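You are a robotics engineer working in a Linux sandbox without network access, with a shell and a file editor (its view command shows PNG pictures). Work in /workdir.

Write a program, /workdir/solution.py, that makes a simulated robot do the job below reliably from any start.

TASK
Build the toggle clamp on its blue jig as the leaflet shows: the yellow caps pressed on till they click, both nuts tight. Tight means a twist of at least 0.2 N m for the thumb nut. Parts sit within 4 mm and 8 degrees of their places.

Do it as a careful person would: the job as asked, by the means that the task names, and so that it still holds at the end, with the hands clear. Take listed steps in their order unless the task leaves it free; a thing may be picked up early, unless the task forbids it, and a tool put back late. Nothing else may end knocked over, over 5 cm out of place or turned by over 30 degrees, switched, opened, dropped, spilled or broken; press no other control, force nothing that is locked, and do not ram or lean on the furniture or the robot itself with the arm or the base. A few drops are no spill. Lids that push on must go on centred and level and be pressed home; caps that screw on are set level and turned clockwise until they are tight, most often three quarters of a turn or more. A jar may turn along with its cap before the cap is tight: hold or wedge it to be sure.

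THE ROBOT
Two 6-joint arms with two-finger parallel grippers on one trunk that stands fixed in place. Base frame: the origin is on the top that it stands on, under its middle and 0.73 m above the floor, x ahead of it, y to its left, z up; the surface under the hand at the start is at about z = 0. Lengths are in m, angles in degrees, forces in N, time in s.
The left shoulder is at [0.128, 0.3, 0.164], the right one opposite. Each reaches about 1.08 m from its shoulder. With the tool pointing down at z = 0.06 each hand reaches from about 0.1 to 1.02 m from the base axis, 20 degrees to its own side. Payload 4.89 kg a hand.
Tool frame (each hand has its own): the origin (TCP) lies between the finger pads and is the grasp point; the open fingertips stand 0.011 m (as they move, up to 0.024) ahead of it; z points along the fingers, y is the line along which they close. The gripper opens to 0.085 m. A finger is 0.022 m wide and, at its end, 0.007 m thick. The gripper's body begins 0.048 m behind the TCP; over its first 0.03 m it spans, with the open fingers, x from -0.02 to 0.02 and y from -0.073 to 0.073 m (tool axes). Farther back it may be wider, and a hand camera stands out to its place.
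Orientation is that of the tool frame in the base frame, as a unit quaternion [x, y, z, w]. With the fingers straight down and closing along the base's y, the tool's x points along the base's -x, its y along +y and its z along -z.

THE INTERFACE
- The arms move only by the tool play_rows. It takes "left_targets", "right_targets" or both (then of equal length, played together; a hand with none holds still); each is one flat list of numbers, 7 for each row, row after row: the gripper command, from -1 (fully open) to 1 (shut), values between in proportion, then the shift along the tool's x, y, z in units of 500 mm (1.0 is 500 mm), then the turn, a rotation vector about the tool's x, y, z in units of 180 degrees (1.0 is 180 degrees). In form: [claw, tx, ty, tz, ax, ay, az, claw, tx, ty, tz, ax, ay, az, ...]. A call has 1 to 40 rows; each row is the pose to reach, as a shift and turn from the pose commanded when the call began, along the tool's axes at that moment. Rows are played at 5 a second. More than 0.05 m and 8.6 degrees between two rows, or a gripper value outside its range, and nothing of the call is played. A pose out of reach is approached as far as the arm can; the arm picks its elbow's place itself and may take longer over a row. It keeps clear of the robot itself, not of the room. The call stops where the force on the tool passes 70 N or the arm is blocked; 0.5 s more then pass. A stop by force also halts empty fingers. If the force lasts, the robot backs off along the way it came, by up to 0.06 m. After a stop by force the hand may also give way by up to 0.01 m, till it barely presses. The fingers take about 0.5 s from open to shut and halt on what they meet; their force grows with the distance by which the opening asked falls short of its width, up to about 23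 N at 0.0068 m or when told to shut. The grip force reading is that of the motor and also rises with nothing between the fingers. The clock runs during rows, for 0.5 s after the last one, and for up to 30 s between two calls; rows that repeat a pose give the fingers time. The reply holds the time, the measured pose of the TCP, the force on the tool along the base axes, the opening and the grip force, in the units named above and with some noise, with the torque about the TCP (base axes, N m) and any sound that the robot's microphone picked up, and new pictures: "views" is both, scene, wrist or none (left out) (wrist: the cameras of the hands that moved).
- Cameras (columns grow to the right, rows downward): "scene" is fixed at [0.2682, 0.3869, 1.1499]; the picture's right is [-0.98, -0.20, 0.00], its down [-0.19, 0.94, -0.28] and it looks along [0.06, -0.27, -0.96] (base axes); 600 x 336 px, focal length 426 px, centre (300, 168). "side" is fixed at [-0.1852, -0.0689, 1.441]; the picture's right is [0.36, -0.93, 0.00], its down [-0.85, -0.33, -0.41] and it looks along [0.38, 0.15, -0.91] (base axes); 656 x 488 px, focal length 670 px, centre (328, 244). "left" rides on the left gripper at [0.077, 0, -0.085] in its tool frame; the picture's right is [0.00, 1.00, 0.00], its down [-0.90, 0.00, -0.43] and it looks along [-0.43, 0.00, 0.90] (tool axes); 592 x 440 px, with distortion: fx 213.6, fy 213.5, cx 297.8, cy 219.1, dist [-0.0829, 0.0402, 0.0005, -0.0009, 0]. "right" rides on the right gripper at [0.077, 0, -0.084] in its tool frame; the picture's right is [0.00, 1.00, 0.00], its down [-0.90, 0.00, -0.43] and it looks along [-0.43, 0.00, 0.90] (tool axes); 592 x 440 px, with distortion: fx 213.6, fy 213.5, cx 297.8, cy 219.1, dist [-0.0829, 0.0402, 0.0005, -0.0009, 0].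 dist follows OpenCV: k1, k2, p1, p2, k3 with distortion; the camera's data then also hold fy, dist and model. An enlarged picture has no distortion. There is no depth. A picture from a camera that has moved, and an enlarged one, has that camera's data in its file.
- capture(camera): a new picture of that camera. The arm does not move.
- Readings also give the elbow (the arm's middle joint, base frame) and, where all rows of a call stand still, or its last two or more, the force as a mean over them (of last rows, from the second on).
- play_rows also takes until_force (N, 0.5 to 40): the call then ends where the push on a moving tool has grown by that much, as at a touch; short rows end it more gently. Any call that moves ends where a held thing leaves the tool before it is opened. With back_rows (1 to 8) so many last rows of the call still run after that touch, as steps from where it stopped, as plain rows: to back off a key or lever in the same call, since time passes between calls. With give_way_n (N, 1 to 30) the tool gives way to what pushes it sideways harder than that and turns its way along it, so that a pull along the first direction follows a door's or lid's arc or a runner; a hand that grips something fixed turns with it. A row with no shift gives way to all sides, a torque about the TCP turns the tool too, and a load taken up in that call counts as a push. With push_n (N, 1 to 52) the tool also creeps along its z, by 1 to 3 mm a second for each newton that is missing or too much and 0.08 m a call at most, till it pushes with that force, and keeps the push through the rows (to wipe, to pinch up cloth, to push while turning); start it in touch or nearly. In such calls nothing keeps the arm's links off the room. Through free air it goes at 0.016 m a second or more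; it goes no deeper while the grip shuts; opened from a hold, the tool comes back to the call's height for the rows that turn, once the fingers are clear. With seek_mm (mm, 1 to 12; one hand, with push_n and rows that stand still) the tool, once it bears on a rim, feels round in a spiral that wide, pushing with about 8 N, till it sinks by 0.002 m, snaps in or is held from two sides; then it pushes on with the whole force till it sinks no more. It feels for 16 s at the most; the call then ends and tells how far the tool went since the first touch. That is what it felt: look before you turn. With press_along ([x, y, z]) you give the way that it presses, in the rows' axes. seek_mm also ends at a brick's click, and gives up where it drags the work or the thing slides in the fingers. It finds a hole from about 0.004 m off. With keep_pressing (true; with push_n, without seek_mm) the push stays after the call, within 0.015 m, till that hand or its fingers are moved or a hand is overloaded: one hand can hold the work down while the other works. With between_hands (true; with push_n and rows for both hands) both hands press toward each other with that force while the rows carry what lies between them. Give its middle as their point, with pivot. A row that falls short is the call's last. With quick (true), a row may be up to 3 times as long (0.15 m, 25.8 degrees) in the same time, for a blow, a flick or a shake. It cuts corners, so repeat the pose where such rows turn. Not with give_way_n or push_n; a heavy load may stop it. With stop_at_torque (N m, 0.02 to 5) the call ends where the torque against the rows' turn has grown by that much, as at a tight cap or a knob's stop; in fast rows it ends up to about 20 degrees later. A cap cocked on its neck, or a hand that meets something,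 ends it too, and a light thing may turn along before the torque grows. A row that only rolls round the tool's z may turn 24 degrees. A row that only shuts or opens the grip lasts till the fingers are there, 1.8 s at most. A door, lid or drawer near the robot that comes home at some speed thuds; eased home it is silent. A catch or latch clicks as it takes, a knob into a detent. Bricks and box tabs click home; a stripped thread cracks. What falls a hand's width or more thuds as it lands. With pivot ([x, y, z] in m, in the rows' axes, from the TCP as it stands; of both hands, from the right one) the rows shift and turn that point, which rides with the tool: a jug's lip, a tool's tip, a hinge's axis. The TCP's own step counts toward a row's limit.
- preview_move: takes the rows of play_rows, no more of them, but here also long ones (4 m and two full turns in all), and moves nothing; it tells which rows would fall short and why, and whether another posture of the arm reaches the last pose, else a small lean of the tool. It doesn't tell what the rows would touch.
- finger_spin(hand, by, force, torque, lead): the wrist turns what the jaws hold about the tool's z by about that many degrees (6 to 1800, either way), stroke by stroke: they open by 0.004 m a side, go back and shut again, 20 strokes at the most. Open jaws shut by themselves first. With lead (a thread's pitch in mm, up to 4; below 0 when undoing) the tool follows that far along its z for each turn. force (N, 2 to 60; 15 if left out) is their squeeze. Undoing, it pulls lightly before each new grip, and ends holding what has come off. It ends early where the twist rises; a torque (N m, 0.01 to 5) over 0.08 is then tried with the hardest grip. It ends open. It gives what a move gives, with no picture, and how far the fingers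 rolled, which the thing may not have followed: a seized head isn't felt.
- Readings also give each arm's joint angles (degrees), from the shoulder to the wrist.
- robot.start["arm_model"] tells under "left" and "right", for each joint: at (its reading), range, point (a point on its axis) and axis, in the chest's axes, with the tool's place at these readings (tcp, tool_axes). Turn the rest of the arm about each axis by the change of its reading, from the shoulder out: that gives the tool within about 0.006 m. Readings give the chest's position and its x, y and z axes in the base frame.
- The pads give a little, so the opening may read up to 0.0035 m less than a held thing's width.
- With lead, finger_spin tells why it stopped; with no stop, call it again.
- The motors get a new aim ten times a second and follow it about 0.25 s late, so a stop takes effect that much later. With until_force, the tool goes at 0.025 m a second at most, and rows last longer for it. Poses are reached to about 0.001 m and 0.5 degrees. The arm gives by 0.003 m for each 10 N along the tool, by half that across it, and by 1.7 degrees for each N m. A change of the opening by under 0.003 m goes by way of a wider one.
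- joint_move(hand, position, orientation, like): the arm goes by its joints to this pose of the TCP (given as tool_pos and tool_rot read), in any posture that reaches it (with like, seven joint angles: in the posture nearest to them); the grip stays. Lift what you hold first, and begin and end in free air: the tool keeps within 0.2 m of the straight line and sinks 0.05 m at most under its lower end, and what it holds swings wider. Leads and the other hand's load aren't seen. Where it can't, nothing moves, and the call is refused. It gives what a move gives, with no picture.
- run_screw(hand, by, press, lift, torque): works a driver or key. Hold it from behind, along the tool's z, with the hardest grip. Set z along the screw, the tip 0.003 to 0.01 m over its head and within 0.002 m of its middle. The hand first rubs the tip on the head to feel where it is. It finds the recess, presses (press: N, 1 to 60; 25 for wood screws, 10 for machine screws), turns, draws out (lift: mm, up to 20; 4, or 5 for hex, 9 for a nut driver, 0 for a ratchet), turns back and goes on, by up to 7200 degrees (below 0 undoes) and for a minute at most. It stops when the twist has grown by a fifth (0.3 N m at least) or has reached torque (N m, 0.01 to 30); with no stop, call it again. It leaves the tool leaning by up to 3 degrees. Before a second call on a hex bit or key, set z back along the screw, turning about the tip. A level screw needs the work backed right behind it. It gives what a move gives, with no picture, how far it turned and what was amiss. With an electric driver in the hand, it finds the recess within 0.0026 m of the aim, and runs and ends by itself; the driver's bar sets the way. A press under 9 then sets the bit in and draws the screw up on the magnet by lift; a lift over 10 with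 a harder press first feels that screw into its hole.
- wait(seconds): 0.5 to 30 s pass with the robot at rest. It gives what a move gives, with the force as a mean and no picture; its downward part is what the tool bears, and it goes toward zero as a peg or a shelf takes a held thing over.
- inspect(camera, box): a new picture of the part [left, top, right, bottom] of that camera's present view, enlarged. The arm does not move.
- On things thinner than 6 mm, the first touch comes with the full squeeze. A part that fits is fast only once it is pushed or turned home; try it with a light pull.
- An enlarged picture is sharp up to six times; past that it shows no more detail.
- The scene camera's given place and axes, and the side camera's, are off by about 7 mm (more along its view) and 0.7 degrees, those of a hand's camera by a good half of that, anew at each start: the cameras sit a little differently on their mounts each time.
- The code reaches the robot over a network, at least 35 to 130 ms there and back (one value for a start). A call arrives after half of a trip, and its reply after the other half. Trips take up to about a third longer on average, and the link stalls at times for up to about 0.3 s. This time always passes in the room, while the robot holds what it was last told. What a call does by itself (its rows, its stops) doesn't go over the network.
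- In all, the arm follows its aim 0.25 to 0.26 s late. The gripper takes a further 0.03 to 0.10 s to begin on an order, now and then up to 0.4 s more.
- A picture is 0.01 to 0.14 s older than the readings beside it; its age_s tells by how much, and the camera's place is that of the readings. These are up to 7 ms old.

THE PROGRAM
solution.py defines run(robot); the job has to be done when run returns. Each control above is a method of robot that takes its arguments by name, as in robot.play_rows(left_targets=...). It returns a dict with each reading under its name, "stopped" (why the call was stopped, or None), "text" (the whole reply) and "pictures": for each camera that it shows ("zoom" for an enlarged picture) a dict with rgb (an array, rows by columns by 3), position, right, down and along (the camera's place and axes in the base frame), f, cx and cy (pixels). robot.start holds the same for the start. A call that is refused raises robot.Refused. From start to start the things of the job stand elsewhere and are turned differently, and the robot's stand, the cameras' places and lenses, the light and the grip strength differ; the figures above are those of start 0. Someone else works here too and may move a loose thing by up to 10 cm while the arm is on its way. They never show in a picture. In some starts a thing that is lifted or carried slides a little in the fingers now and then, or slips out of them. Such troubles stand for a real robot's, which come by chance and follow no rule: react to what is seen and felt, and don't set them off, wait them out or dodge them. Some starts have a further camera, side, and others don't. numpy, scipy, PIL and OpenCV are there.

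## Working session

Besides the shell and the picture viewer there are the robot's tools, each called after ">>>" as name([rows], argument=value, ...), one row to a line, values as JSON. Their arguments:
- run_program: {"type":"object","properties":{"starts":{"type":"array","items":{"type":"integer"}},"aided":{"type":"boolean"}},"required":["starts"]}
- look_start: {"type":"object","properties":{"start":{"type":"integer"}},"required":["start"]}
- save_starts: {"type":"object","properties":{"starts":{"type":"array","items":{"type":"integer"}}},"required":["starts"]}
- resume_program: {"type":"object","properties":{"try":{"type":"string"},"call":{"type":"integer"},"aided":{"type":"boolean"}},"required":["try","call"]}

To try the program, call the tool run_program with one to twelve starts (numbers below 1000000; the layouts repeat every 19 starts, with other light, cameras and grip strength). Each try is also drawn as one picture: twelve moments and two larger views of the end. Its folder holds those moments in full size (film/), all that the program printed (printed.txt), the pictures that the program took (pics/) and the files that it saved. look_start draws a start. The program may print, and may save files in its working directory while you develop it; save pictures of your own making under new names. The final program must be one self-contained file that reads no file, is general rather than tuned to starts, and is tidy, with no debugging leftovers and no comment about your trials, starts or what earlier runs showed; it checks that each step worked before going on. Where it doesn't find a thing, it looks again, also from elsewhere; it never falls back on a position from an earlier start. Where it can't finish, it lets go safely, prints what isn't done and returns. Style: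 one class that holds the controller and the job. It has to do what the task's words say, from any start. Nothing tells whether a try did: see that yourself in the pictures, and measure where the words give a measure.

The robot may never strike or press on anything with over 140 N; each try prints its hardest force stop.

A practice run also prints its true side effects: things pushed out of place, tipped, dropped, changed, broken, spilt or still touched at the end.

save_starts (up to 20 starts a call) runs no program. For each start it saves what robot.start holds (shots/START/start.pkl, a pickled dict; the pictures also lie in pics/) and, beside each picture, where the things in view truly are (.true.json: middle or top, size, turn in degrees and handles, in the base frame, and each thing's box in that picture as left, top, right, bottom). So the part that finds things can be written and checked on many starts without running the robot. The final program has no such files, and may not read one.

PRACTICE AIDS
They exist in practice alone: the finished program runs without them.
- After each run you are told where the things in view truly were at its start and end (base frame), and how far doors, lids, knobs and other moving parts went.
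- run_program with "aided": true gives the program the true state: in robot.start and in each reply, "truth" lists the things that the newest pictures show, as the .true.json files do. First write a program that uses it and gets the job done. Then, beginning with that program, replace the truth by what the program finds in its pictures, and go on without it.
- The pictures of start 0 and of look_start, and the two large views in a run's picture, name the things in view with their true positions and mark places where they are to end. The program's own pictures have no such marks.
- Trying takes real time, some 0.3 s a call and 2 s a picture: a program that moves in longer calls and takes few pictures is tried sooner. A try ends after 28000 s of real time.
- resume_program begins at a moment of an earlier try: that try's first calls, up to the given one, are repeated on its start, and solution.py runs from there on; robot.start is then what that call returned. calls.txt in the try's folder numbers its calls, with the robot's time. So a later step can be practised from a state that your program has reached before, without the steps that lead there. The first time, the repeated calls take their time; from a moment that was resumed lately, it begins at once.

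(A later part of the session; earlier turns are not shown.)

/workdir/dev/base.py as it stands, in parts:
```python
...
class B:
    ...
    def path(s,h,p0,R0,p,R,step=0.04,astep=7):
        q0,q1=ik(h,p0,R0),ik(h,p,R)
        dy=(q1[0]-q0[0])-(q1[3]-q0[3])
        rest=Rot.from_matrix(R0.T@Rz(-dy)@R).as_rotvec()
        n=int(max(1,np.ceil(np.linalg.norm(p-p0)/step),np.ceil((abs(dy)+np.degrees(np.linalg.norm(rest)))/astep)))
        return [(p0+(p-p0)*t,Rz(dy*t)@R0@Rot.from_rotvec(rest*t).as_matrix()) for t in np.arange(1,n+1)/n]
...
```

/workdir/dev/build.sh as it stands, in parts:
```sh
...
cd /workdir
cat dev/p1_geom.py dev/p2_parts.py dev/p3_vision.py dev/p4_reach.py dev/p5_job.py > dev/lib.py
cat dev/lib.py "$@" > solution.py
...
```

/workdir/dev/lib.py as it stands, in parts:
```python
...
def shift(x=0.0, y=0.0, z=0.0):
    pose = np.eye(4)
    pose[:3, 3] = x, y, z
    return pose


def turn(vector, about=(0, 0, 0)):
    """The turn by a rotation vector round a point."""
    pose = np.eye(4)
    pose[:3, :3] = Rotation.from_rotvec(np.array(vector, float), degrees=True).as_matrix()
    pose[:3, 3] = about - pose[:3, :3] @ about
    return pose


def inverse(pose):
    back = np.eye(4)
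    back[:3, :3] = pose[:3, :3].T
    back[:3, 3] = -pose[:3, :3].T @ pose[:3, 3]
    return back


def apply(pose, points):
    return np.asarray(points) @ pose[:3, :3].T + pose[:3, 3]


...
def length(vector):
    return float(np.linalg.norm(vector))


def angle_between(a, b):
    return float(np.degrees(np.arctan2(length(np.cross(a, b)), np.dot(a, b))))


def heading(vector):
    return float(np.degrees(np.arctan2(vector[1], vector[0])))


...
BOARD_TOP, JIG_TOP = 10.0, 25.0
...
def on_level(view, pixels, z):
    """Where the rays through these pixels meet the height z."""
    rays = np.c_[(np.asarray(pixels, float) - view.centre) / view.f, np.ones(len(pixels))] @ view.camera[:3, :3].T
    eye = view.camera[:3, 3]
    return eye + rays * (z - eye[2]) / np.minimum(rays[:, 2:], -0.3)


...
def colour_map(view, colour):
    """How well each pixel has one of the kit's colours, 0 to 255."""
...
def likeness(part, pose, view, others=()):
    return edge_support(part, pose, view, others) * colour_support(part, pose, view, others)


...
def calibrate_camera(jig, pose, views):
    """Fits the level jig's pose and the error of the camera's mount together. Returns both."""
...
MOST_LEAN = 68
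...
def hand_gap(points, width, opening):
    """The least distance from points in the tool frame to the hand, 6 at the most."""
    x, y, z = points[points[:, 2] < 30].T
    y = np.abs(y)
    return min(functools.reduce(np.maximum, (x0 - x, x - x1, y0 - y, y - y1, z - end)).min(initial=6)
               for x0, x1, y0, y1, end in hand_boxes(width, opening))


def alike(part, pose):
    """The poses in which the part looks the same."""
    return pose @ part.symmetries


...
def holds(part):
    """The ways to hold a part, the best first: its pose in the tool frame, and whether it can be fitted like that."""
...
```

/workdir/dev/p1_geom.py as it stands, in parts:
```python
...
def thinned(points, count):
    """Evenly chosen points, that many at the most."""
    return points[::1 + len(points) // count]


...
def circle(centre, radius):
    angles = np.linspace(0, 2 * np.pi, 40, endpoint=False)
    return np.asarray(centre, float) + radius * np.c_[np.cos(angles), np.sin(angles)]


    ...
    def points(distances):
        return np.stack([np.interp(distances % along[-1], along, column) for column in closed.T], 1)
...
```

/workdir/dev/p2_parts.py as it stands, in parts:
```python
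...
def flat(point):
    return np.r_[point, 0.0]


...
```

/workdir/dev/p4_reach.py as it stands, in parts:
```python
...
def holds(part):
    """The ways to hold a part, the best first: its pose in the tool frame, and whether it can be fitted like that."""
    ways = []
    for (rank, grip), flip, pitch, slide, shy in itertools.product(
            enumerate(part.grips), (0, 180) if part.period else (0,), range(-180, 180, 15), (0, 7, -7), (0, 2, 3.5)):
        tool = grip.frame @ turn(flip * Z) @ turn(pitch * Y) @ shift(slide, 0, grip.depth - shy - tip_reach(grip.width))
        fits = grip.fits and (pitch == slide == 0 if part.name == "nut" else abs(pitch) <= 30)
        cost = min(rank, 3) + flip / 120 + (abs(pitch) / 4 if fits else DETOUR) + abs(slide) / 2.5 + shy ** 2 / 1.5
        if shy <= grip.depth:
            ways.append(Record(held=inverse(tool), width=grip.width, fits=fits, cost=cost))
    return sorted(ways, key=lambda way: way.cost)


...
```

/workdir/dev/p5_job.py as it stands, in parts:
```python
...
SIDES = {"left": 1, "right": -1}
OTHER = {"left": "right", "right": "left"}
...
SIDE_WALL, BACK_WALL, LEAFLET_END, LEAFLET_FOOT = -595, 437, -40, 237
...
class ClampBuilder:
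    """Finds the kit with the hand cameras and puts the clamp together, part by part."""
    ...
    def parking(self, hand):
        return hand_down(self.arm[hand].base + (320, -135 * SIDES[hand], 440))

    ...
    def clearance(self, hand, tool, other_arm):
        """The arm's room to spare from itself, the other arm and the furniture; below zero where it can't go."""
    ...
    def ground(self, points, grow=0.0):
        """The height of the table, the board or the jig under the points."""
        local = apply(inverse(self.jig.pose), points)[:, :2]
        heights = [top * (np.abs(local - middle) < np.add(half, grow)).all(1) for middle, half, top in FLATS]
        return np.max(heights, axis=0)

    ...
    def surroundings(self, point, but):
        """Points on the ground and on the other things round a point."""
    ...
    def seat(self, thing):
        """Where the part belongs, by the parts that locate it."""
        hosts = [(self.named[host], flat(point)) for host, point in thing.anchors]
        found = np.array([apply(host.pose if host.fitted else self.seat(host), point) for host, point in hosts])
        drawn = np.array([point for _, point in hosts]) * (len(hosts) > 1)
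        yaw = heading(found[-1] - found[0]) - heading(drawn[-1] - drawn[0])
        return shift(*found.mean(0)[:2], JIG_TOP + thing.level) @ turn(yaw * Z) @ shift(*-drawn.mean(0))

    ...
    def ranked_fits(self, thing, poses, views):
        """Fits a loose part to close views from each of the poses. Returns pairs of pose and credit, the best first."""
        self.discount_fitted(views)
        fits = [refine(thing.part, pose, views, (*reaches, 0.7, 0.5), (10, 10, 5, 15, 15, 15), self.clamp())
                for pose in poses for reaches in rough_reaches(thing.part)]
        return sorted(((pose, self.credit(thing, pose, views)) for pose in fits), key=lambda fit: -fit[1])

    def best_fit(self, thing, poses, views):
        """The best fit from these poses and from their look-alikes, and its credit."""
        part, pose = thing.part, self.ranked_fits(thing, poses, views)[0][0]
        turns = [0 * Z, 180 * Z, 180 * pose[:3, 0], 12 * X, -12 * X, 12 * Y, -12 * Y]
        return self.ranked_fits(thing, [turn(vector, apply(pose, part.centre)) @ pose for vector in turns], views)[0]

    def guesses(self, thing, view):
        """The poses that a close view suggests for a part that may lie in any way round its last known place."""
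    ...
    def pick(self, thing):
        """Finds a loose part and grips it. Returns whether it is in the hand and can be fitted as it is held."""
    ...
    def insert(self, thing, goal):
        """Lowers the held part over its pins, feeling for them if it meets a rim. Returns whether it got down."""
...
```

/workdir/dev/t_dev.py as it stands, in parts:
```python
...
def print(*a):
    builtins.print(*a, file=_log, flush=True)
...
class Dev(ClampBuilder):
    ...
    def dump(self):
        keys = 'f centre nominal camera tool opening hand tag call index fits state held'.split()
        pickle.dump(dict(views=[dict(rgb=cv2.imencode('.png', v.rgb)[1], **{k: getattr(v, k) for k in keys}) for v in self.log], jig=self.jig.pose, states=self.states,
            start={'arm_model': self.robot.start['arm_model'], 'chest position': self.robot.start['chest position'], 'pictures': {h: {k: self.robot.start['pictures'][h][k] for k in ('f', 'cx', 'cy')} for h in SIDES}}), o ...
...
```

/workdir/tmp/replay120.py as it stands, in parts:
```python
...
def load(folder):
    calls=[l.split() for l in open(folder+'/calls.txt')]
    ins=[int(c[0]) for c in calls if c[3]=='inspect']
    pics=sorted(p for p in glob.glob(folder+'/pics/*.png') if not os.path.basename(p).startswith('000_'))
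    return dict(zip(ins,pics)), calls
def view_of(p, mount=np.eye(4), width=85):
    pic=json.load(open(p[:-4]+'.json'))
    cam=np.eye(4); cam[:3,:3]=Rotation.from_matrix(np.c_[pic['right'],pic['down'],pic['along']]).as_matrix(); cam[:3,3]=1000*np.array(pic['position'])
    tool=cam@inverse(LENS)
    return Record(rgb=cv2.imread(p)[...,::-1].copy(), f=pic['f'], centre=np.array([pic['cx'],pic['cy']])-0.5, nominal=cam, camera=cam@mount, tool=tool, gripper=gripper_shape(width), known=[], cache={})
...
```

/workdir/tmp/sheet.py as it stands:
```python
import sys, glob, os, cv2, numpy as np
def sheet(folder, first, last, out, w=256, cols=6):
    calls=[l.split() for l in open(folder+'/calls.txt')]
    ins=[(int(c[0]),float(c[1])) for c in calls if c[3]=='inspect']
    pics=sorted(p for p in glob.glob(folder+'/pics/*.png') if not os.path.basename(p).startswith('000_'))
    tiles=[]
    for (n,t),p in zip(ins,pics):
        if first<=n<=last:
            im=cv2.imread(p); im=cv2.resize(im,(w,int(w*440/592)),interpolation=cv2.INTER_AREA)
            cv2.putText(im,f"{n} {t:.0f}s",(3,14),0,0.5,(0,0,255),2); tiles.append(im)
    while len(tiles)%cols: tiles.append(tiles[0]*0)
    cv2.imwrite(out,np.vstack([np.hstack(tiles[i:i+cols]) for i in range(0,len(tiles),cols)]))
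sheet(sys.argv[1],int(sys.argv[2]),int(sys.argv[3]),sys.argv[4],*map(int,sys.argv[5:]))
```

```bash
cd /workdir; for d in runs/038_start*; do echo "$d"; awk '{c=substr($4,1,2); if(c=="pl")s="."; else if(c=="pr")s="v"; else if(c=="in")s="I"; else if(c=="fi")s="S"; else s="?"; printf "%s", s} END{print ""}' $d/calls.txt | cut -c50-; done; python tmp/sheet.py runs/038_start148 200 500 tmp/s148.png 260 6; python tmp/sheet.py runs/038_start145 160 720 tmp/s145.png 130 12
```

```text
runs/038_start137
.Iv.Iv.Iv...v..I.....Iv.Iv.Iv.Iv...v.I......Iv.Iv.Iv...v.Iv.....v..Iv.Iv...v.I......Iv..v.Iv.Iv...v.I.....Iv.Iv.Iv...v.I......Iv.Iv.Iv...v.I......Iv.Iv.Iv...v.I......Iv.v..v.Iv.Iv...v.I..SI.SI.SI.SI........v.Iv.Iv...v.I..SI.SI.SI...................v..
runs/038_start141
Iv.Iv.Iv..Iv..Iv...v.Iv.....v.Iv.Iv...v..I.....Iv.v.Iv.Iv.Iv...v.I......Iv.v.v..v.Iv..Iv...v..I......Iv.Iv.Iv...v.v.Iv.Iv.Iv.Iv...v.I.....Iv.Iv.Iv...v.I......Iv.Iv.Iv...v.I......Iv.Iv.Iv...v.I......Iv.Iv.Iv...v.I..SI.SI.SI.................v.Iv.Iv...v.v.I..SI.SI.SI.SI........v.
runs/038_start143
..Iv.Iv.Iv..v..Iv.Iv...v..v.I.......Iv.Iv..Iv...v..I......Iv.Iv.Iv...v.Iv.....v.Iv.Iv...v.I......Iv.Iv.Iv...v.I.......Iv.Iv.Iv...v.I......Iv..v..v.Iv.Iv...v.I......Iv.v.Iv.v.Iv...v.I.......Iv.Iv.Iv...v.I..SI.SI.SI...................SI........v.Iv.Iv...v.I....SI.SI.SI...............v..v.
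runs/038_start145
v.Iv..v..Iv.Iv...v.I.......Iv.v.Iv.Iv...v.I......Iv.Iv..Iv...v..I......Iv.Iv.Iv...v..I.......Iv.v.Iv.Iv...v.I......Iv.v..Iv..Iv...v.Iv.....v.Iv.Iv...v.Iv.......v..Iv.Iv...v.I.....v.I.....v.v.Iv.....v.Iv.Iv...v.I.....v.v.I.....v.v.Iv.....v.Ivv..Iv.Iv...v.I.....v.v.I.....v.v.Iv.....v.Iv.Iv.Iv...v.Iv......v..Iv..v.Ivvv...Iv.Iv...v.Iv......v..Iv.Iv.Iv...v.Iv......v..Iv.v..Iv..Iv...v.Iv.......v.Iv.Iv...v.Iv.....v.Iv.Iv...v.I......Iv.Iv.Iv...v..I......Iv..Iv.Iv...v.I..SI.SI.SI...................SI...................SI......................v.Iv..Iv...v.Iv.....v..Iv.Iv...v.I..SI.SI.SI...................SI...................SI......................v..v.
runs/038_start148
.Iv..v.v..v.v.Iv..Iv...v.v.I.....Iv.Iv.Iv.Iv...v.I.....v.v.I......Iv.Iv.Iv...v..I......Iv..v..Iv.Iv...v.I.....Iv.Iv.Iv...v.I......Iv.v.Iv.Iv...v.Iv.....v...Iv.Iv...v.I......Iv.Iv..v.Iv...v.v.v.Iv..Iv.v.Iv.Iv.v.Iv.Iv.v.Iv...Iv.v.Iv.v.Iv.Iv.Iv.Iv.Iv.Iv.v.Iv.Iv.Iv.Iv..v.
runs/038_start149
v.Iv.Iv..v.v..Iv...v.Iv...v..I.......Iv.Iv.Iv.Iv...v.I......Iv..v.v.Iv.v.Iv...v..v.I......Iv..v.v.Iv.Iv...v..v.I.....Iv.Ivvvvvvvvvvvvv.Ivvvv...Ivvvvvvvvvvvvvvv...Ivv.v.Iv.Iv...v.I......Iv.Iv.Iv...v.v.I......Iv.v.v..Iv.Iv.Iv...v..v.I......Iv..v.v.Iv.Iv...v.Iv.v.v.....v..v.Iv.Iv...v.I..SI.SI.SI..............v.v..Iv..v.Iv...v.v.Iv.....v.Iv.Iv...v.v.Iv.v.Iv.v.Iv..v.Iv...v.Iv.v.....v.Iv.Iv...v.v.I..SI.SI.SI...............v.v.
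```

View /workdir/tmp/s148.png

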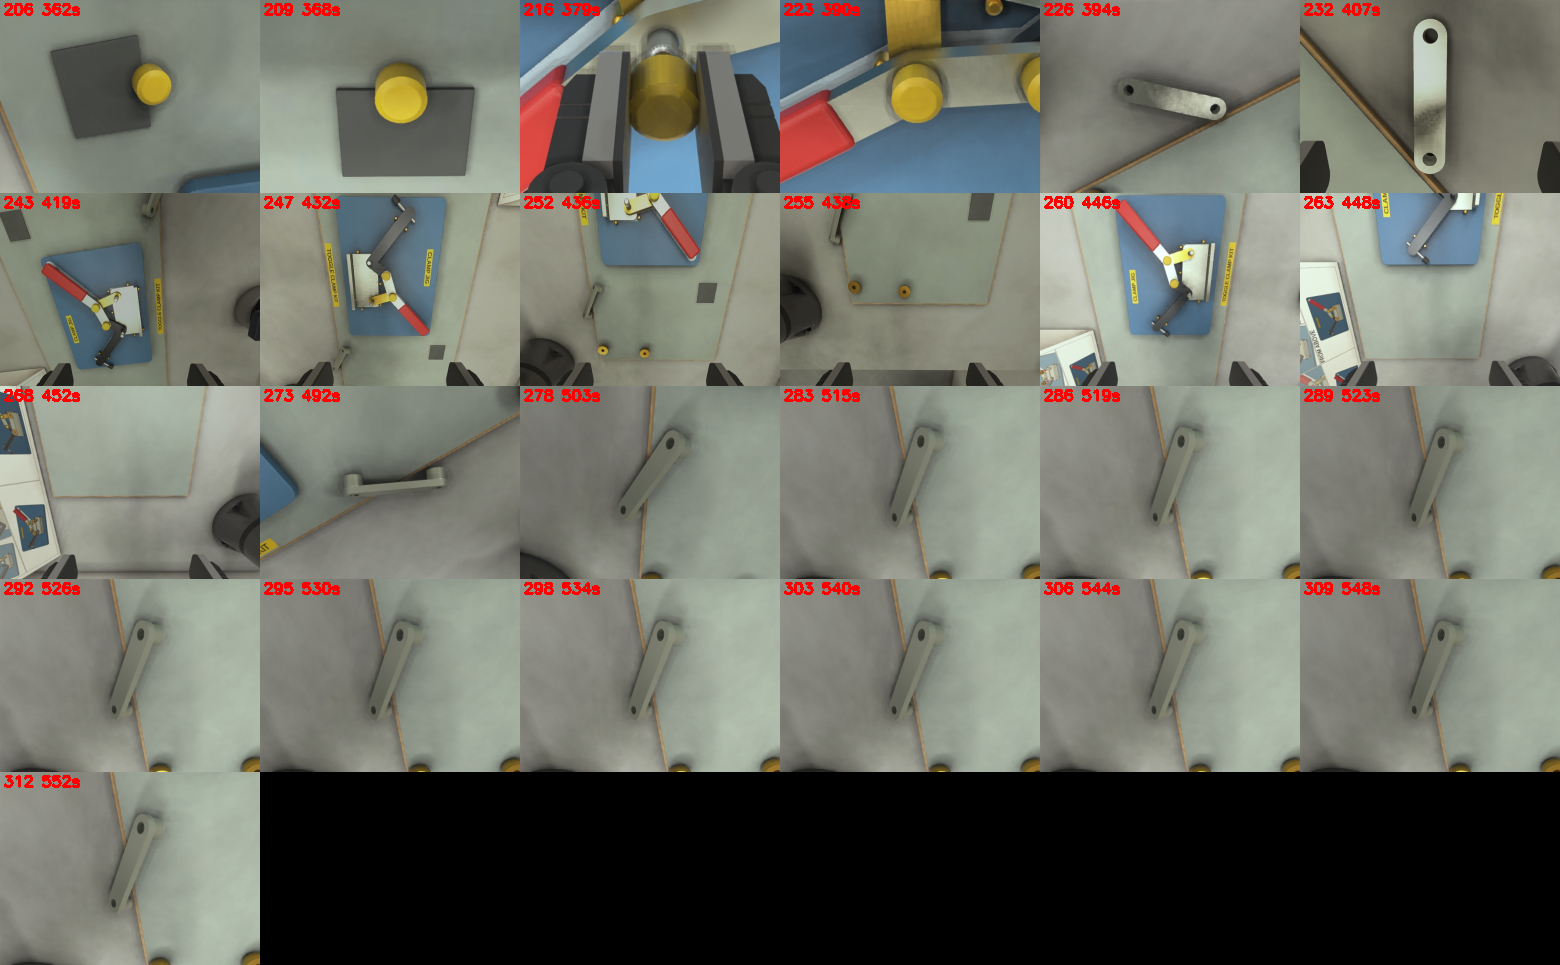

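View /workdir/tmp/s145.png

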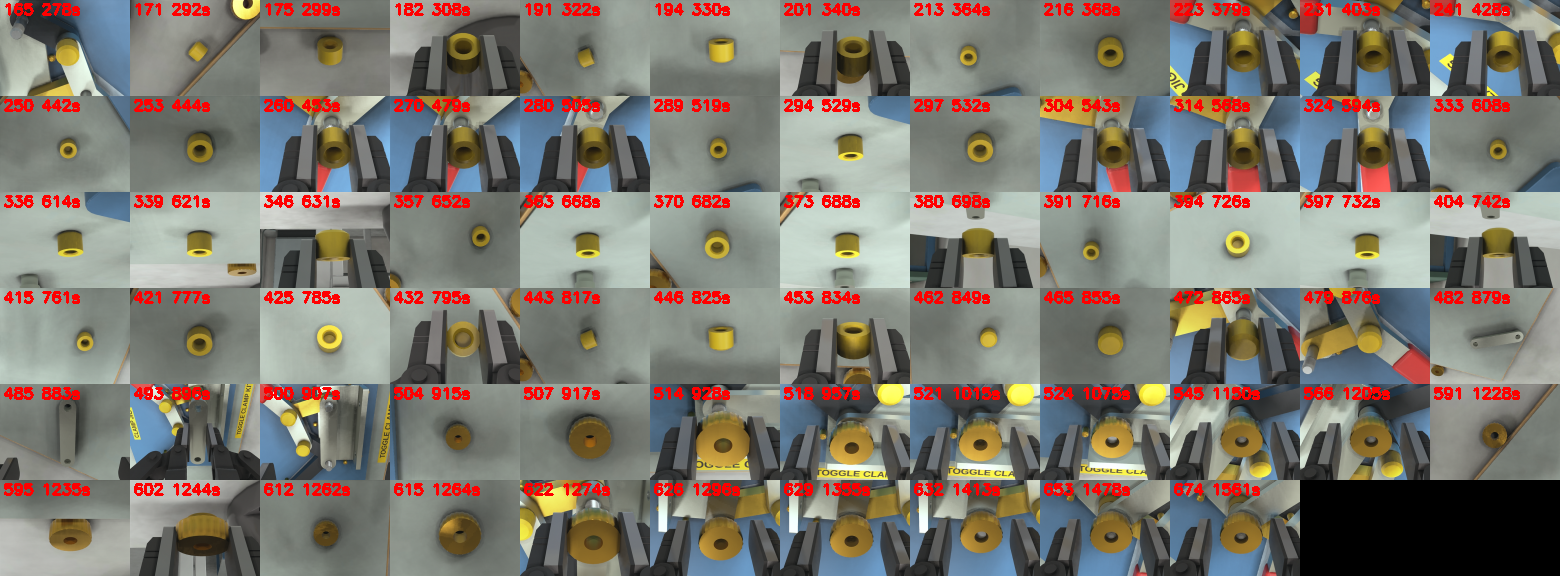

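```bash
cd /workdir && cat > tmp/offb.py <<'EOF'
exec(open('tmp/replay120.py').read().split("if __name__")[0])
import pickle
def builder(folder, jx, jy):
    pics,calls=load(folder); ns=list(pics)
    start=pickle.load(open('shots/0/start.pkl','rb'))
    b=ClampBuilder(Record(start=start))
    jig=b.jig.part
    pose=shift(jx-37,jy+30,JIG_TOP)@turn(-90*Z)
    pose,b.mount['right']=calibrate_camera(jig,pose,[view_of(pics[n]) for n in ns[4:8]+ns[1:4]])
    pose,b.mount['left']=calibrate_camera(jig,pose,[view_of(pics[n]) for n in ns[11:15]+ns[8:11]])
    b.jig.pose=pose
    for h in SIDES: b.aims[h]=b.parking(h)
    return b,pics
def fitted_upto(b,name):
    for t in b.things:
        if t.name==name: return t
        t.pose=b.seat(t); t.fitted=True
def pstr(part,pose): return f"{apply(pose, part.centre).round(1)} y{heading(pose[:3, 0]):.0f} t{angle_between(pose[:3, 2], Z):.0f}"
EOF
cat > tmp/o148.py <<'EOF'
exec(open('tmp/offb.py').read())
import collections
b,pics=builder('runs/038_start148',351,-30)
t=fitted_upto(b,'strap'); part=t.part
b.named['left nut'].pose=shift(229,-369,10); b.named['right nut'].pose=shift(337,-378,10)
if not os.path.exists('tmp/strap148.pkl'):
  for h in SIDES:
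    t.pose=shift(218,-244,16)@turn(61*Z)@turn(87*X)@shift(*-part.centre)
    views=[view_of(pics[n],b.mount[h]) for n in (273,278,283)]
    pose,score=b.best_fit(t,b.guesses(t,views[0]),views)
    print(h,pstr(part,pose),score,pose[2,:3])
    if score>0.6: pickle.dump(pose,open('tmp/strap148.pkl','wb'))
t.pose=pickle.load(open('tmp/strap148.pkl','rb'))
plan=b.plan(t); print('plan',plan and (plan.hand,plan.cost,plan.width,angle_between(plan.pick[:3,2],-Z)))
here=b.surroundings(apply(t.pose,part.centre),t)
for way in holds(part):
    if (t.pose[2,:3]@way.held[2,:3])>0: continue
    for v in alike(part,t.pose):
        tool=v@inverse(way.held); lean=angle_between(tool[:3,2],-Z)
        if lean>MOST_LEAN: continue
        floor=hand_gap(apply(inverse(tool),here.ground),way.width,way.width+7)
        own=hand_gap(apply(way.held, part.points), way.width + 2, way.width + 7)
        room={h:round(min(b.clearance(h,tool@shift(z=-k),b.parked[OTHER[h]]) for k in (0,55,90)),1) for h in SIDES}
        if floor>0.8 and max(room.values())>-6: print(way.width,round(way.cost,1),'lean',round(lean),'floor',round(floor,1),'own',round(own,1),room)
EOF
python tmp/o148.py | head -50
```

```text
left [ 217.3 -243.2   16.9] y-119 t56 0.6921097227489913 [-0.14  0.82  0.56]
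right [ 220.2 -242.3   17.8] y-118 t60 0.35901247605210523 [-0.17  0.85  0.5 ]
plan None
```

```bash
cd /workdir && cat > tmp/o145.py <<'EOF'
exec(open('tmp/offb.py').read())
b,pics=builder('runs/038_start145',351,-80)
t=fitted_upto(b,'right cap'); part=t.part
for ns in ((171,175),(191,194),(213,216),(250,253),(289,294,297),(333,336,339),(357,363),(391,394,397),(415,421,425),(443,446),(462,465)):
    best=None
    for h in SIDES:
        views=[view_of(pics[n],b.mount[h]) for n in ns]
        v=views[0]; m=colour_map(v,'yellow')>128
        nlab,lab,st,cen=cv2.connectedComponentsWithStats(m.astype(np.uint8))
        k=min((i for i in range(1,nlab) if st[i,4]>1500),key=lambda i:length(cen[i]-(296,220)))
        p=on_level(v,[cen[k]],16)[0]
        t.pose=shift(*p)@shift(*-part.centre)
        pose,score=b.best_fit(t,b.guesses(t,v),views)
        if best is None or score>best[1]: best=(pose,score,h,views)
    pose,score,h,views=best
    flip=b.ranked_fits(t,[turn(180*pose[:3,0],apply(pose,part.centre))@pose],views)[0]
    print(ns,h,pstr(part,pose),round(score,2),[round(likeness(part,pose,v),2) for v in views],'| flip',pstr(part,flip[0]),round(flip[1],2),[round(likeness(part,flip[0],v),2) for v in views])
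    for q in (pose,flip[0]):
        t.pose=q; plan=b.plan(t)
        if plan: print('     plan',pstr(part,q),plan.hand,'fits',plan.fits,'cost',round(plan.cost,1),'w',plan.width,'lean',round(angle_between(plan.pick[:3,2],-Z)),'cam up' if plan.pick[2,0]>0 else 'cam down', '' if plan.fits else f"release tilt {angle_between(plan.place[:3,2],Z):.0f} fall {apply(plan.place,part.points)[:,2].min():.0f}")
EOF
time python tmp/o145.py | sed 's/np.float[0-9]*//g'
```

```text
(171, 175) left [ 195.1 -369.1    8.3] y91 t90 0.75 [(0.83), (0.67)] | flip [ 195.4 -369.2    7. ] y91 t90 0.63 [(0.52), (0.79)]
     plan [ 195.1 -369.1    8.3] y91 t90 left fits False cost 41.8 w 16 lean 15 cam down release tilt 62 fall 2
     plan [ 195.4 -369.2    7. ] y91 t90 right fits False cost 27.1 w 16 lean 45 cam up release tilt 29 fall 2
(191, 194) left [ 278.7 -304.    18.7] y-86 t90 0.77 [(0.76), (0.82)] | flip [ 280.2 -303.8   18.8] y-86 t90 0.75 [(0.72), (0.82)]
     plan [ 278.7 -304.    18.7] y-86 t90 right fits False cost 25.2 w 16 lean 0 cam up release tilt 35 fall 4
     plan [ 280.2 -303.8   18.8] y-86 t90 right fits False cost 24.5 w 16 lean 15 cam up release tilt 32 fall 3
(213, 216) left [ 291.6 -269.3   15.6] y-136 t177 0.79 [(0.81), (0.82)] | flip [ 291.7 -269.2   17. ] y-133 t0 0.79 [(0.81), (0.8)]
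     plan [ 291.6 -269.3   15.6] y-136 t177 left fits False cost 64.4 w 16 lean 44 cam down release tilt 80 fall 9
     plan [ 291.7 -269.2   17. ] y-133 t0 right fits True cost 3.4 w 16 lean 0 cam down 
(250, 253) left [ 282.9 -269.9   17.2] y178 t0 0.77 [(0.79), (0.8)] | flip [ 283.  -270.    15.4] y177 t179 0.76 [(0.75), (0.82)]
     plan [ 282.9 -269.9   17.2] y178 t0 right fits True cost 3.4 w 16 lean 0 cam down 
     plan [ 283.  -270.    15.4] y177 t179 left fits False cost 65.0 w 16 lean 44 cam down release tilt 80 fall 9
(289, 294, 297) left [ 281.6 -270.4   15.8] y10 t180 0.73 [(0.62), (0.82), (0.75)] | flip [ 281.5 -270.4   17.4] y11 t0 0.64 [(0.41), (0.8), (0.79)]
     plan [ 281.6 -270.4   15.8] y10 t180 left fits False cost 65.3 w 16 lean 45 cam down release tilt 80 fall 9
     plan [ 281.5 -270.4   17.4] y11 t0 right fits True cost 3.4 w 16 lean 0 cam down 
(333, 336, 339) left [ 282.2 -269.3   16.1] y-2 t180 0.74 [(0.76), (0.8), (0.67)] | flip [ 282.2 -269.3   17.6] y-2 t0 0.7 [(0.79), (0.81), (0.64)]
     plan [ 282.2 -269.3   16.1] y-2 t180 right fits False cost 67.4 w 16 lean 45 cam down release tilt 80 fall 8
     plan [ 282.2 -269.3   17.6] y-2 t0 right fits True cost 3.4 w 16 lean 0 cam up 
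(357, 363) left [ 260.2 -300.8   17.5] y37 t175 0.56 [(0.79), (0.36)] | flip [ 260.2 -300.8   19.1] y31 t3 0.39 [(0.67), (0.28)]
     plan [ 260.2 -300.8   17.5] y37 t175 right fits False cost 58.8 w 16 lean 41 cam down release tilt 80 fall 10
     plan [ 260.2 -300.8   19.1] y31 t3 left fits True cost 5.7 w 16 lean 3 cam up 
(391, 394, 397) right [ 267.3 -300.2   16.5] y47 t180 0.79 [(0.74), (0.83), (0.82)] | flip [ 267.3 -300.2   18. ] y49 t0 0.69 [(0.76), (0.76), (0.81)]
     plan [ 267.3 -300.2   16.5] y47 t180 right fits False cost 62.8 w 16 lean 45 cam down release tilt 80 fall 9
     plan [ 267.3 -300.2   18. ] y49 t0 right fits True cost 4.2 w 16 lean 0 cam up 
(415, 421, 425) right [ 264.8 -304.4   15.9] y167 t0 0.46 [(0.78), (0.26), (0.36)] | flip [ 264.8 -304.4   14. ] y158 t180 0.4 [(0.78), (0.33), (0.33)]
     plan [ 264.8 -304.4   15.9] y167 t0 right fits True cost 5.3 w 16 lean 0 cam up 
     plan [ 264.8 -304.4   14. ] y158 t180 right fits False cost 76.9 w 16 lean 30 cam down release tilt 95 fall 9
(443, 446) left [ 282.3 -298.9   18. ] y92 t85 0.73 [(0.79), (0.69)] | flip [ 283.8 -298.8   17.9] y92 t95 0.67 [(0.67), (0.67)]
     plan [ 282.3 -298.9   18. ] y92 t85 right fits False cost 25.7 w 16 lean 5 cam up release tilt 35 fall 4
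     plan [ 283.8 -298.8   17.9] y92 t95 right fits False cost 26.8 w 16 lean 20 cam up release tilt 32 fall 1
(462, 465) left [ 291.9 -296.4   15.8] y172 t0 0.92 [(0.94), (0.91)] | flip [ 292.  -296.4   14.3] y174 t180 0.55 [(0.64), (0.62)]
     plan [ 291.9 -296.4   15.8] y172 t0 right fits True cost 3.3 w 16 lean 0 cam up 
     plan [ 292.  -296.4   14.3] y174 t180 right fits False cost 68.3 w 16 lean 45 cam up release tilt 92 fall 7
real	1m42.297s
user	1m42.256s
sys	0m0.172s
```

```bash
cd /workdir && sed -i 's/if floor>0.8 and max(room.values())>-6/if floor>-4 and max(room.values())>-6 and own>0/' tmp/o148.py && python tmp/o148.py | sed 's/np.float[0-9]*//g' | sort -k6 -n -r | head -12; cat dev/o_mc.py | cut -c1-220; tail -12 tmp/mc2.txt | cut -c1-200
```

```text
6 29.5 lean 34 floor 0.1 own 1.0 {'left': (31.6), 'right': (31.6)}
6 28.0 lean 34 floor 0.1 own 1.0 {'left': (31.6), 'right': (31.6)}
plan None
6 29.5 lean 35 floor 0.0 own 1.0 {'left': (31.5), 'right': (31.5)}
6 28.0 lean 35 floor 0.0 own 1.0 {'left': (31.5), 'right': (31.5)}
6 29.5 lean 39 floor -0.2 own 1.0 {'left': (29.4), 'right': (29.4)}
6 28.0 lean 39 floor -0.2 own 1.0 {'left': (29.4), 'right': (29.4)}
6 26.7 lean 34 floor -0.2 own 1.0 {'left': (31.1), 'right': (31.1)}
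6 25.2 lean 34 floor -0.2 own 1.0 {'left': (31.1), 'right': (31.1)}
6 24.0 lean 35 floor -0.5 own 1.0 {'left': (30.2), 'right': (30.2)}
6 22.5 lean 35 floor -0.5 own 1.0 {'left': (30.2), 'right': (30.2)}
6 29.5 lean 34 floor -0.6 own 1.0 {'left': (30.5), 'right': (30.5)}
from off import *
cv2.setNumThreads(1); rng=np.random.default_rng(int(sys.argv[1]))
for s in list(range(19))*2:
    poses,jig=pickle.load(open(f'../tmp/stock{s}.pkl','rb')); b=ClampBuilder(Record(start=pickle.load(open(f'../shots/{s}/start.pkl','rb')))); b.jig.pose=jig
    for t in b.things: t.pose=poses[t.name]
    for t in b.things:
        keep=t.pose; part=t.part; c=apply(keep,part.centre)
        for _ in range(50):
            a=rng.uniform(0,2*np.pi); p=shift(*(c[:2]+rng.uniform(60,100)*np.array([np.cos(a),np.sin(a)])))@turn((heading(keep[:3,0])+rng.uniform(-15,15))*Z)@shift(*-part.centre)
            pts=apply(p,part.points[::5]); g=b.ground(pts); x,y,_=apply(inverse(jig),pts).T
            if g.max()!=g.min() or g.max()==JIG_TOP or ((x<LEAFLET_END+10)&(y>LEAFLET_FOOT-10)).any() or y.max()>BACK_WALL-20 or x.min()<SIDE_WALL+20 or pts[:,0].min()<90: continue
            if min(cdist(pts[:,:2],[b.arm[h].base[:2]]).min() for h in SIDES)<85: continue
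            if min(cdist(pts[:,:2],apply(o.pose,o.part.points[::5])[:,:2]).min() for o in b.things if o is not t)<10: continue
            break
        else: continue
        t.pose=shift(z=g.max()-pts[:,2].min())@p
        for o in b.things:
            if o is t: break
            if not hasattr(o,'home'): o.home=o.pose; o.pose=b.seat(o); o.fitted=True
        t0=time.time(); pl=b.plan(t); cc=apply(t.pose,part.centre)
        print(s,t.name,cc.round(),apply(inverse(jig),cc)[:2].round(),'NONE' if pl is None else f'{pl.hand} fits={pl.fits} {pl.cost:.0f}',f'{time.time()-t0:.0f}s',flush=True)
        t.pose=keep
17 strap [ 167. -277.    8.] [ 277. -146.] right fits=True 13 1s
17 left nut [ 342. -366.   17.] [366.  29.] right fits=True 2 0s
17 right nut [ 285. -357.   17.] [356. -28.] left fits=True 4 0s
18 foot [164. 301.  22.] [-301. -149.] left fits=True 12 2s
18 arm [417. 259.  25.] [-259.  104.] right fits=True 0 0s
18 link [130. 122.  15.] [-122. -183.] right fits=True 9 1s
18 handle [ 418. -225.   15.] [225. 105.] right fits=True 4 0s
18 left cap [ 313. -181.   16.] [182.   0.] right fits=True 4 1s
18 right cap [ 373. -328.   16.] [328.  60.] right fits=True 3 1s
18 strap [ 270. -343.   18.] [343. -43.] left fits=True 5 1s
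18 left nut [ 170. -265.    7.] [ 265. -143.] right fits=False 17 1s
18 right nut [178. -98.   7.] [  98. -135.] right fits=True 2 0s
```

```bash
cd /workdir && cat dev/t_flip.py | cut -c1-220; cat dev/fl; cat dev/o_small3.py | cut -c1-200 | head -40; cat dev/t_full.py
```

```text
import sys
real_holds, real_upright = holds, set_upright
def steep_holds(part):
    ways = [w for w in real_holds(part) if abs(angle_between(-inverse(w.held)[:3, 2], Z) - PITCH[0]) < 1 and w.width == part.grips[0].width]
    return ways
def over(part, way):
    tool = inverse(way.held)
    hand = apply(tool, [(x, y, end) for x0, x1, _, y1, end in hand_boxes(way.width, way.width + 12) for x in (x0, x1) for y in (y1, -y1)])
    slant, axis = angle_between(-tool[:3, 2], Z), unit(np.cross(Z, tool[:3, 2]))
    pose = turn((slant + TIP[0]) * axis) @ shift(*-part.centre)
    bottom = (part.points @ pose[2, :3]).min()
    fall = max(0, bottom + 1.5 - (hand @ pose[2, :3]).min())
    return shift(z=fall - bottom - pose[2, 3]) @ pose, fall / 2
TIP = [66]; PITCH = [45]
class Flipper(Dev):
    def __init__(self, robot):
        super().__init__(robot); self.truth = []; self.now = None
    def call(self, control, **k):
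        r = super().call(control, **k)
        if control == 'inspect' and 'truth' in r:
            T = r['truth']; self.truth = T['things'] if isinstance(T, dict) else T
        return r
    def look(self, point, radius):
        v = super().look(point, radius); v.tag = sys._getframe(2 if sys._getframe(1).f_code.co_name == 'look_from' else 1).f_code.co_name
        v.state['truth'] = [(t['name'], t.get('centre'), t.get('yaw'), t.get('tilt')) for t in self.truth]
        if v.tag in ('locate', 'examine') and self.now:
            print('      truth', [(np.round(1000 * np.array(c)).tolist(), y, tl) for n, c, y, tl in v.state['truth'] if n.split()[-1] == self.now.part.name])
        return v
    def search(self, thing, views):
        p = super().search(thing, views)
        if len(views) == 1: print(f'   [{self.n}] search v{views[0].index}', thing.name, pstr(thing.part, p))
        return p
    def fit(self, thing):
        self.put_down(); print('   RECOVERED', thing.name); return True
    def run(self):
        global holds, set_upright
        self.prepare()
        for name, tip in (('left cap', 45), ('right cap', 45), ('right nut', 45)):
            thing = self.now = self.named[name]; TIP[0] = tip; PITCH[0] = 45
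            try:
                holds, set_upright = steep_holds, over
                self.pick(thing)
                if not self.load:
                    holds, set_upright = real_holds, real_upright
                    self.build(thing)
                    holds, set_upright = steep_holds, over
                    self.pick(thing)
                if self.load: self.put_down()
                if 'cap' in name:
                    PITCH[0] = 120; self.pick(thing)
                    if self.load: self.put_down()
                holds, set_upright = real_holds, real_upright
                print('   TUMBLED', name)
                self.build(thing)
            except RuntimeError as e:
                print('FAILED', e)
        self.clear_hands()
def run(robot):
    b = Flipper(robot)
    try: b.run()
    except Exception:
        import traceback; print(traceback.format_exc()); raise
    finally: b.snapshot(); print('end', b.n, b.reading['clock'], round(time.time() - T0), 'cpu', round(time.process_time())); b.dump()
#!/bin/sh
r=$1; shift
for s in "$@"; do echo == $s; sed 's/  */ /g; s/\[ /[/g; s/\.0\b//g' /workdir/runs/${r}_start$s/log.txt | grep -v "^stock foot\|load v.* True 0.[6-9]\|fit v.*\(pick\|examine\).* 0\.[6-9][0-9] \[[^]]*\] \[\|examine [a-z ]* 1 .* 0\.[0-3][0-9] \[[^ ]*\] \[\|PUT DOWN\|==\|STOP" | python3 -c "
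import sys,re
last=None
for l in sys.stdin:
    l=l.rstrip()
    if 'truth' in l:
        t=[int(x) for x in re.findall(r', (\d+)\)',l) if int(x)>5]; last=t; continue
    print(l[:120]+(f'   was {last}' if 'grasp' in l else ''))
"; done
from off import *
S=pickle.load(open('../tmp/small.pkl','rb'))
ims=[]
for run,ids in (('032_start83',(22,23)),('032_start90',(34,)),('021_start26',(87,88))):
    d=load(f'../runs/{run}/views.pkl'); s=int(run.split('start')[1])%19
    b=ClampBuilder(Record(start=pickle.load(open(f'../shots/{s}/start.pkl','rb')))); b.jig.pose=d['jig']
    for i in ids:
        p=next(x[2] for x in S if run in x[0] and i in x[4] and x[3]==90); v=d['views'][i]; t=b.named['left nut']; part=t.part; c=apply(p,part.centre); b.discount_fitted([v])
        scope=scope_round((c[0]+6,c[1]-5,10),part.radius+45,1.5)
        poses=b.sightings(part,v,part.leans+part.falls+all_tilts(part),scope)
        middles=np.array([apply(q,part.centre) for q in poses]); crowd=cdist(middles,middles)<part.radius; m=np.median(middles[crowd[crowd.sum(1).argmax()]],axis=0)
        sides=[shift(*m)@turn(yaw*Z)@turn(90*X)@shift(*-part.centre) for yaw in range(0,360,20)]; sides=[toward_camera(v,part,q,b.misfit(part,q)) for q in sides]
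        q=min(sides,key=lambda q:angle_between(q[:3,2],p[:3,2]))
        print(run,i,len(poses),'start off',(apply(q,part.centre)-c),round(angle_between(q[:3,2],p[:3,2])),'on-side sightings',[(round(length(apply(x,part.centre)-c)),round(angle_between(x[:3,2],p[:3,2
        for reaches,slack in (((5,4,3,2,1.5,1,.7,.5),(10,10,5,15,15,15)),((3,3,2,2,1.5,1,.7,.5),(10,10,5,15,15,15)),((5,4,3,2,1.5,1,.7,.5),(3,3,3,5,5,5))):
            r=refine(part,q,[v],reaches,slack); r2=refine(part,p,[v],reaches,slack)
            print('   ',apply(r,part.centre)-c,round(angle_between(r[:3,2],p[:3,2])),round(b.credit(t,r,[v]),2),'| from truth',apply(r2,part.centre)-c,round(angle_between(r2[:3,2],p[:3,2])),round(b.cr
        im=draw(v,[(part,p),(part,q)],k=3); k=(project(v,c)[0]*3).astype(int); ims.append(im[k[1]-280:k[1]+280,k[0]-280:k[0]+280])
sheet(ims,'../tmp/a.png',3)
def run(robot):
    b = Dev(robot)
    try: b.run()
    except Exception:
        import traceback; print(traceback.format_exc()); raise
    finally: b.snapshot(); print('end', b.n, b.reading['clock'], round(time.time() - T0), 'cpu', round(time.process_time())); b.dump()
```

```bash
cd /workdir && grep -n "(0, 2, 3.5))" dev/p*.py && python - <<'EOF'
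p='dev/p4_reach.py'; s=open(p).read()
a='''    for (rank, grip), flip, pitch, slide, shy in itertools.product(
            enumerate(part.grips), (0, 180) if part.period else (0,), range(-180, 180, 15), (0, 7, -7), (0, 2, 3.5)):
'''
b='''    for (rank, grip), flip, pitch, slide, shy in itertools.product(
            enumerate(part.grips), (0, 180) if part.period else (0,), range(-180, 180, 15), (0, 7, -7), (0, 2, 3.5, 6)):
'''
assert a in s; open(p,'w').write(s.replace(a,b))
EOF
cat dev/build.sh; cat dev/p1_geom.py dev/p2_parts.py dev/p3_vision.py dev/p4_reach.py dev/p5_job.py > tmp/cand.py; SOL=tmp/cand.py python tmp/o148.py | head -1
cat > tmp/mcfall.py <<'EOF'
exec(open('tmp/offb.py').read())
import time
from scipy.optimize import minimize
cv2.setNumThreads(1); rng=np.random.default_rng(int(sys.argv[1]))
start=pickle.load(open('shots/0/start.pkl','rb')); b=ClampBuilder(Record(start=start))
def settle(part,xy):
    pts=thinned(part.points,500); pts=pts-pts.mean(0)
    R=np.eye(4); R[:3,:3]=Rotation.random(random_state=rng.integers(1e9)).as_matrix()
    def h(R):
        q=apply(R,pts)+(*xy,0); return (b.ground(q)-q[:,2]).max()
    best=h(R)
    for step in (4,2,1):
        for _ in range(60):
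            c=[turn(step*flat(w))@R for w in circle((0,0),1)[::2]]; hs=[h(x) for x in c]
            if min(hs)>best-1e-3: break
            R,best=c[int(np.argmin(hs))],min(hs)
    return shift(*xy,best)@R@shift(*-thinned(part.points,500).mean(0))
cases=[]
names=['strap','link','arm','handle','foot','left cap','left nut','strap']
if len(sys.argv)>2: todo=pickle.load(open(sys.argv[2],'rb'))
else:
    def gen():
        for i in range(160):
            jy=rng.choice([-80,-30,20,70]); b.jig.pose=shift(313,jy+30,JIG_TOP)@turn(-90*Z); part=b.named[names[i%8]].part
            while True:
                xy=np.array([rng.uniform(170,540),jy+rng.uniform(-300,300)]); p=settle(part,xy); q=apply(p,part.points[::5]); x,y,_=apply(inverse(b.jig.pose),q).T
                if ((x>-95)&(x<160)&(y>-55)&(y<130)).any() or ((x<LEAFLET_END+10)&(y>LEAFLET_FOOT-10)).any() or np.ptp(q[:,2])>35+part.radius/2: continue
                if min(cdist(q[:,:2],[b.arm[h].base[:2]]).min() for h in SIDES)>80: break
            yield names[i%8],b.jig.pose,p
    todo=gen()
for name,jig,p in todo:
    b.jig.pose=jig
    for t in b.things: t.pose=None; t.fitted=False
    t=fitted_upto(b,name); t.pose=p; t0=time.time(); pl=b.plan(t); q=apply(p,t.part.points[::5]); g=b.ground(q)
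    print(name,pstr(t.part,p),p[2,:3],'ground',g.min(),g.max(),'NONE' if pl is None else f'fits={pl.fits} w{pl.width} {pl.cost:.0f}',f'{time.time()-t0:.0f}s',flush=True)
    if pl is None and len(sys.argv)==2: cases.append((name,jig,p)); pickle.dump(cases,open(f'tmp/noplan{sys.argv[1]}.pkl','wb'))
EOF
(OMP_NUM_THREADS=1 OPENBLAS_NUM_THREADS=1 SOL=tmp/cand.py nohup python tmp/mcfall.py 1 > tmp/mcf1.txt 2>&1 &) ; python - <<'EOF'
import pickle,sys
sys.path.insert(0,'dev')
S=pickle.load(open('tmp/small.pkl','rb')); print(len(S)); print([ (x[0],x[1],x[3],x[4]) for x in S if 'cap' in x[1]][:60])
EOF
cat dev/off.py | cut -c1-200 | head -30; cat dev/o_small2.py | cut -c1-240
```

```text
dev/p4_reach.py:140:            enumerate(part.grips), (0, 180) if part.period else (0,), range(-180, 180, 15), (0, 7, -7), (0, 2, 3.5)):
#!/bin/sh
cd /workdir
cat dev/p1_geom.py dev/p2_parts.py dev/p3_vision.py dev/p4_reach.py dev/p5_job.py > dev/lib.py
cat dev/lib.py "$@" > solution.py
python3 -c "import ast;ast.parse(open('/workdir/solution.py').read())"
plan ('right', np.float64(56.67778290725967), 6, 34.25929253294788)
32
[('../runs/032_start83', 'cap', 90, [35, 36, 37]), ('../runs/032_start83', 'cap', 180, [52, 53, 60, 61]), ('../runs/033_start83', 'cap', 88, [32, 33]), ('../runs/033_start83', 'cap', 88, [58, 59]), ('../runs/033_start85', 'cap', 90, [31, 32]), ('../runs/033_start85', 'cap', 88, [49, 50]), ('../runs/033_start86', 'cap', 88, [28, 29, 30]), ('../runs/033_start86', 'cap', 90, [53, 54, 55]), ('../runs/033_start90', 'cap', 88, [41, 42, 43]), ('../runs/033_start90', 'cap', 88, [58, 59])]
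import sys; sys.path.insert(0,'/workdir/dev')
from lib import *
import pickle, glob, json, time
np.set_printoptions(suppress=True,precision=2,linewidth=220)
def load(path):
    d=pickle.load(open(path,'rb')); vs=[]
    for v in d['views']:
        v=dict(v); v['rgb']=cv2.imdecode(v['rgb'],1); vs.append(Record(cache={},known=[],gripper=gripper_shape(v['opening']),**v))
    d['views']=vs; return d
def draw(view,items=(),k=2,others=()):
    im=cv2.resize(view.rgb,None,fx=k,fy=k,interpolation=cv2.INTER_CUBIC)
    cols=[(255,0,255),(0,255,0),(0,255,255),(255,128,0),(255,0,0)]
    for i,(part,pose) in enumerate(items):
        e=visible_edges(view,part,pose,others)[0]
        if len(e)==0: continue
        for p in project(view,apply(pose,e[:,:3]))[0]:
            q=(p+0.5)*k-0.5
            cv2.circle(im,(int(round(q[0]*16)),int(round(q[1]*16))),12,cols[i%5],-1,cv2.LINE_AA,4)
    return im
def sheet(ims,out,ncols,w=None):
    h=max(i.shape[0] for i in ims); ww=max(i.shape[1] for i in ims)
    ims=[np.pad(i,((0,h-i.shape[0]),(0,ww-i.shape[1]),(0,0))) for i in ims]
    while len(ims)%ncols: ims.append(np.zeros_like(ims[0]))
    m=np.vstack([np.hstack(ims[i:i+ncols]) for i in range(0,len(ims),ncols)])
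    if w: m=cv2.resize(m,None,fx=w/m.shape[1],fy=w/m.shape[1],interpolation=cv2.INTER_AREA)
    cv2.imwrite(out,m[...,::-1])
def truth(s):
    seen={}
    for f in glob.glob(f'/workdir/shots/{s%19}/pics/*.true.json'):
        for t in json.load(open(f))['things']: seen[(t['name'],tuple(t['centre']))]=t
# refit each close view of an oddly lying small part from scratch, and search in wide views
from off import *
import multiprocessing as mp
cv2.setNumThreads(1)
S=pickle.load(open('../tmp/small.pkl','rb'))
def one(run):
    try: d=load(run+'/views.pkl')
    except Exception: return run+' missing'
    s=int(run.split('start')[1].split('_')[0])%19; out=[]
    b=ClampBuilder(Record(start=pickle.load(open(f'../shots/{s}/start.pkl','rb'))))
    for r,name,p,tl,ids in S:
        if r!=run: continue
        line=f'{run[8:]} {name} t{tl}:'
        for i in ids[:8]:
            v=d['views'][i]
            for n,t in b.named.items():
                t.fitted=n=='jig' or n in v.state.get('fitted',[]); t.pose=v.state[n] if t.fitted else None
            t=next((t for t in b.things if t.part.name==name and not t.fitted),None)
            if t is None: continue
            part=t.part; c=apply(p,part.centre); b.discount_fitted([v])
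            sight=unit(apply(inverse(p),v.camera[:3,3])-part.centre); pts=apply(p,colour_probes(part,'yellow',sight,100)); yel=sample(colour_map(v,'yellow'),project(v,pts[None])[0]).mean()
            line+=f' {v.tag[0]}{i} {likeness(part,p,v,b.clamp()):.2f}'
            if tl<20: continue
            if v.tag=='locate':
                [b.candidates(part,v,[v],f) for f in (0,1)]; C=[x for f in range(4) for x in v.cache.get((name,f),[]) if length(apply(x[0],part.centre)-c)<12]
                line+=f'>{max([x[1] for x in C],default=0):.2f}'
            elif v.tag=='examine':
                t.pose=shift(*(c+(6,-5,0)))@shift(*-part.centre); t.pose=shift(z=b.misfit(part,t.pose))@t.pose
                q,k=b.best_fit(t,[t.pose],[v])
                if k<0.68: q,k=b.best_fit(t,[q,*b.guesses(t,v)],[v])
                e=apart(part,p,q); line+=f'>{k:.2f}'+(f' WRONG e{e:.0f} t{angle_between(q[:3,2],Z):.0f}' if e>4 else '')
            v.cache.clear()
        out.append(line)
    return '\n'.join(out)
if __name__=='__main__':
    with mp.Pool(2) as p:
        for o in p.imap(one,sorted({s[0] for s in S})): print(o,flush=True)
```

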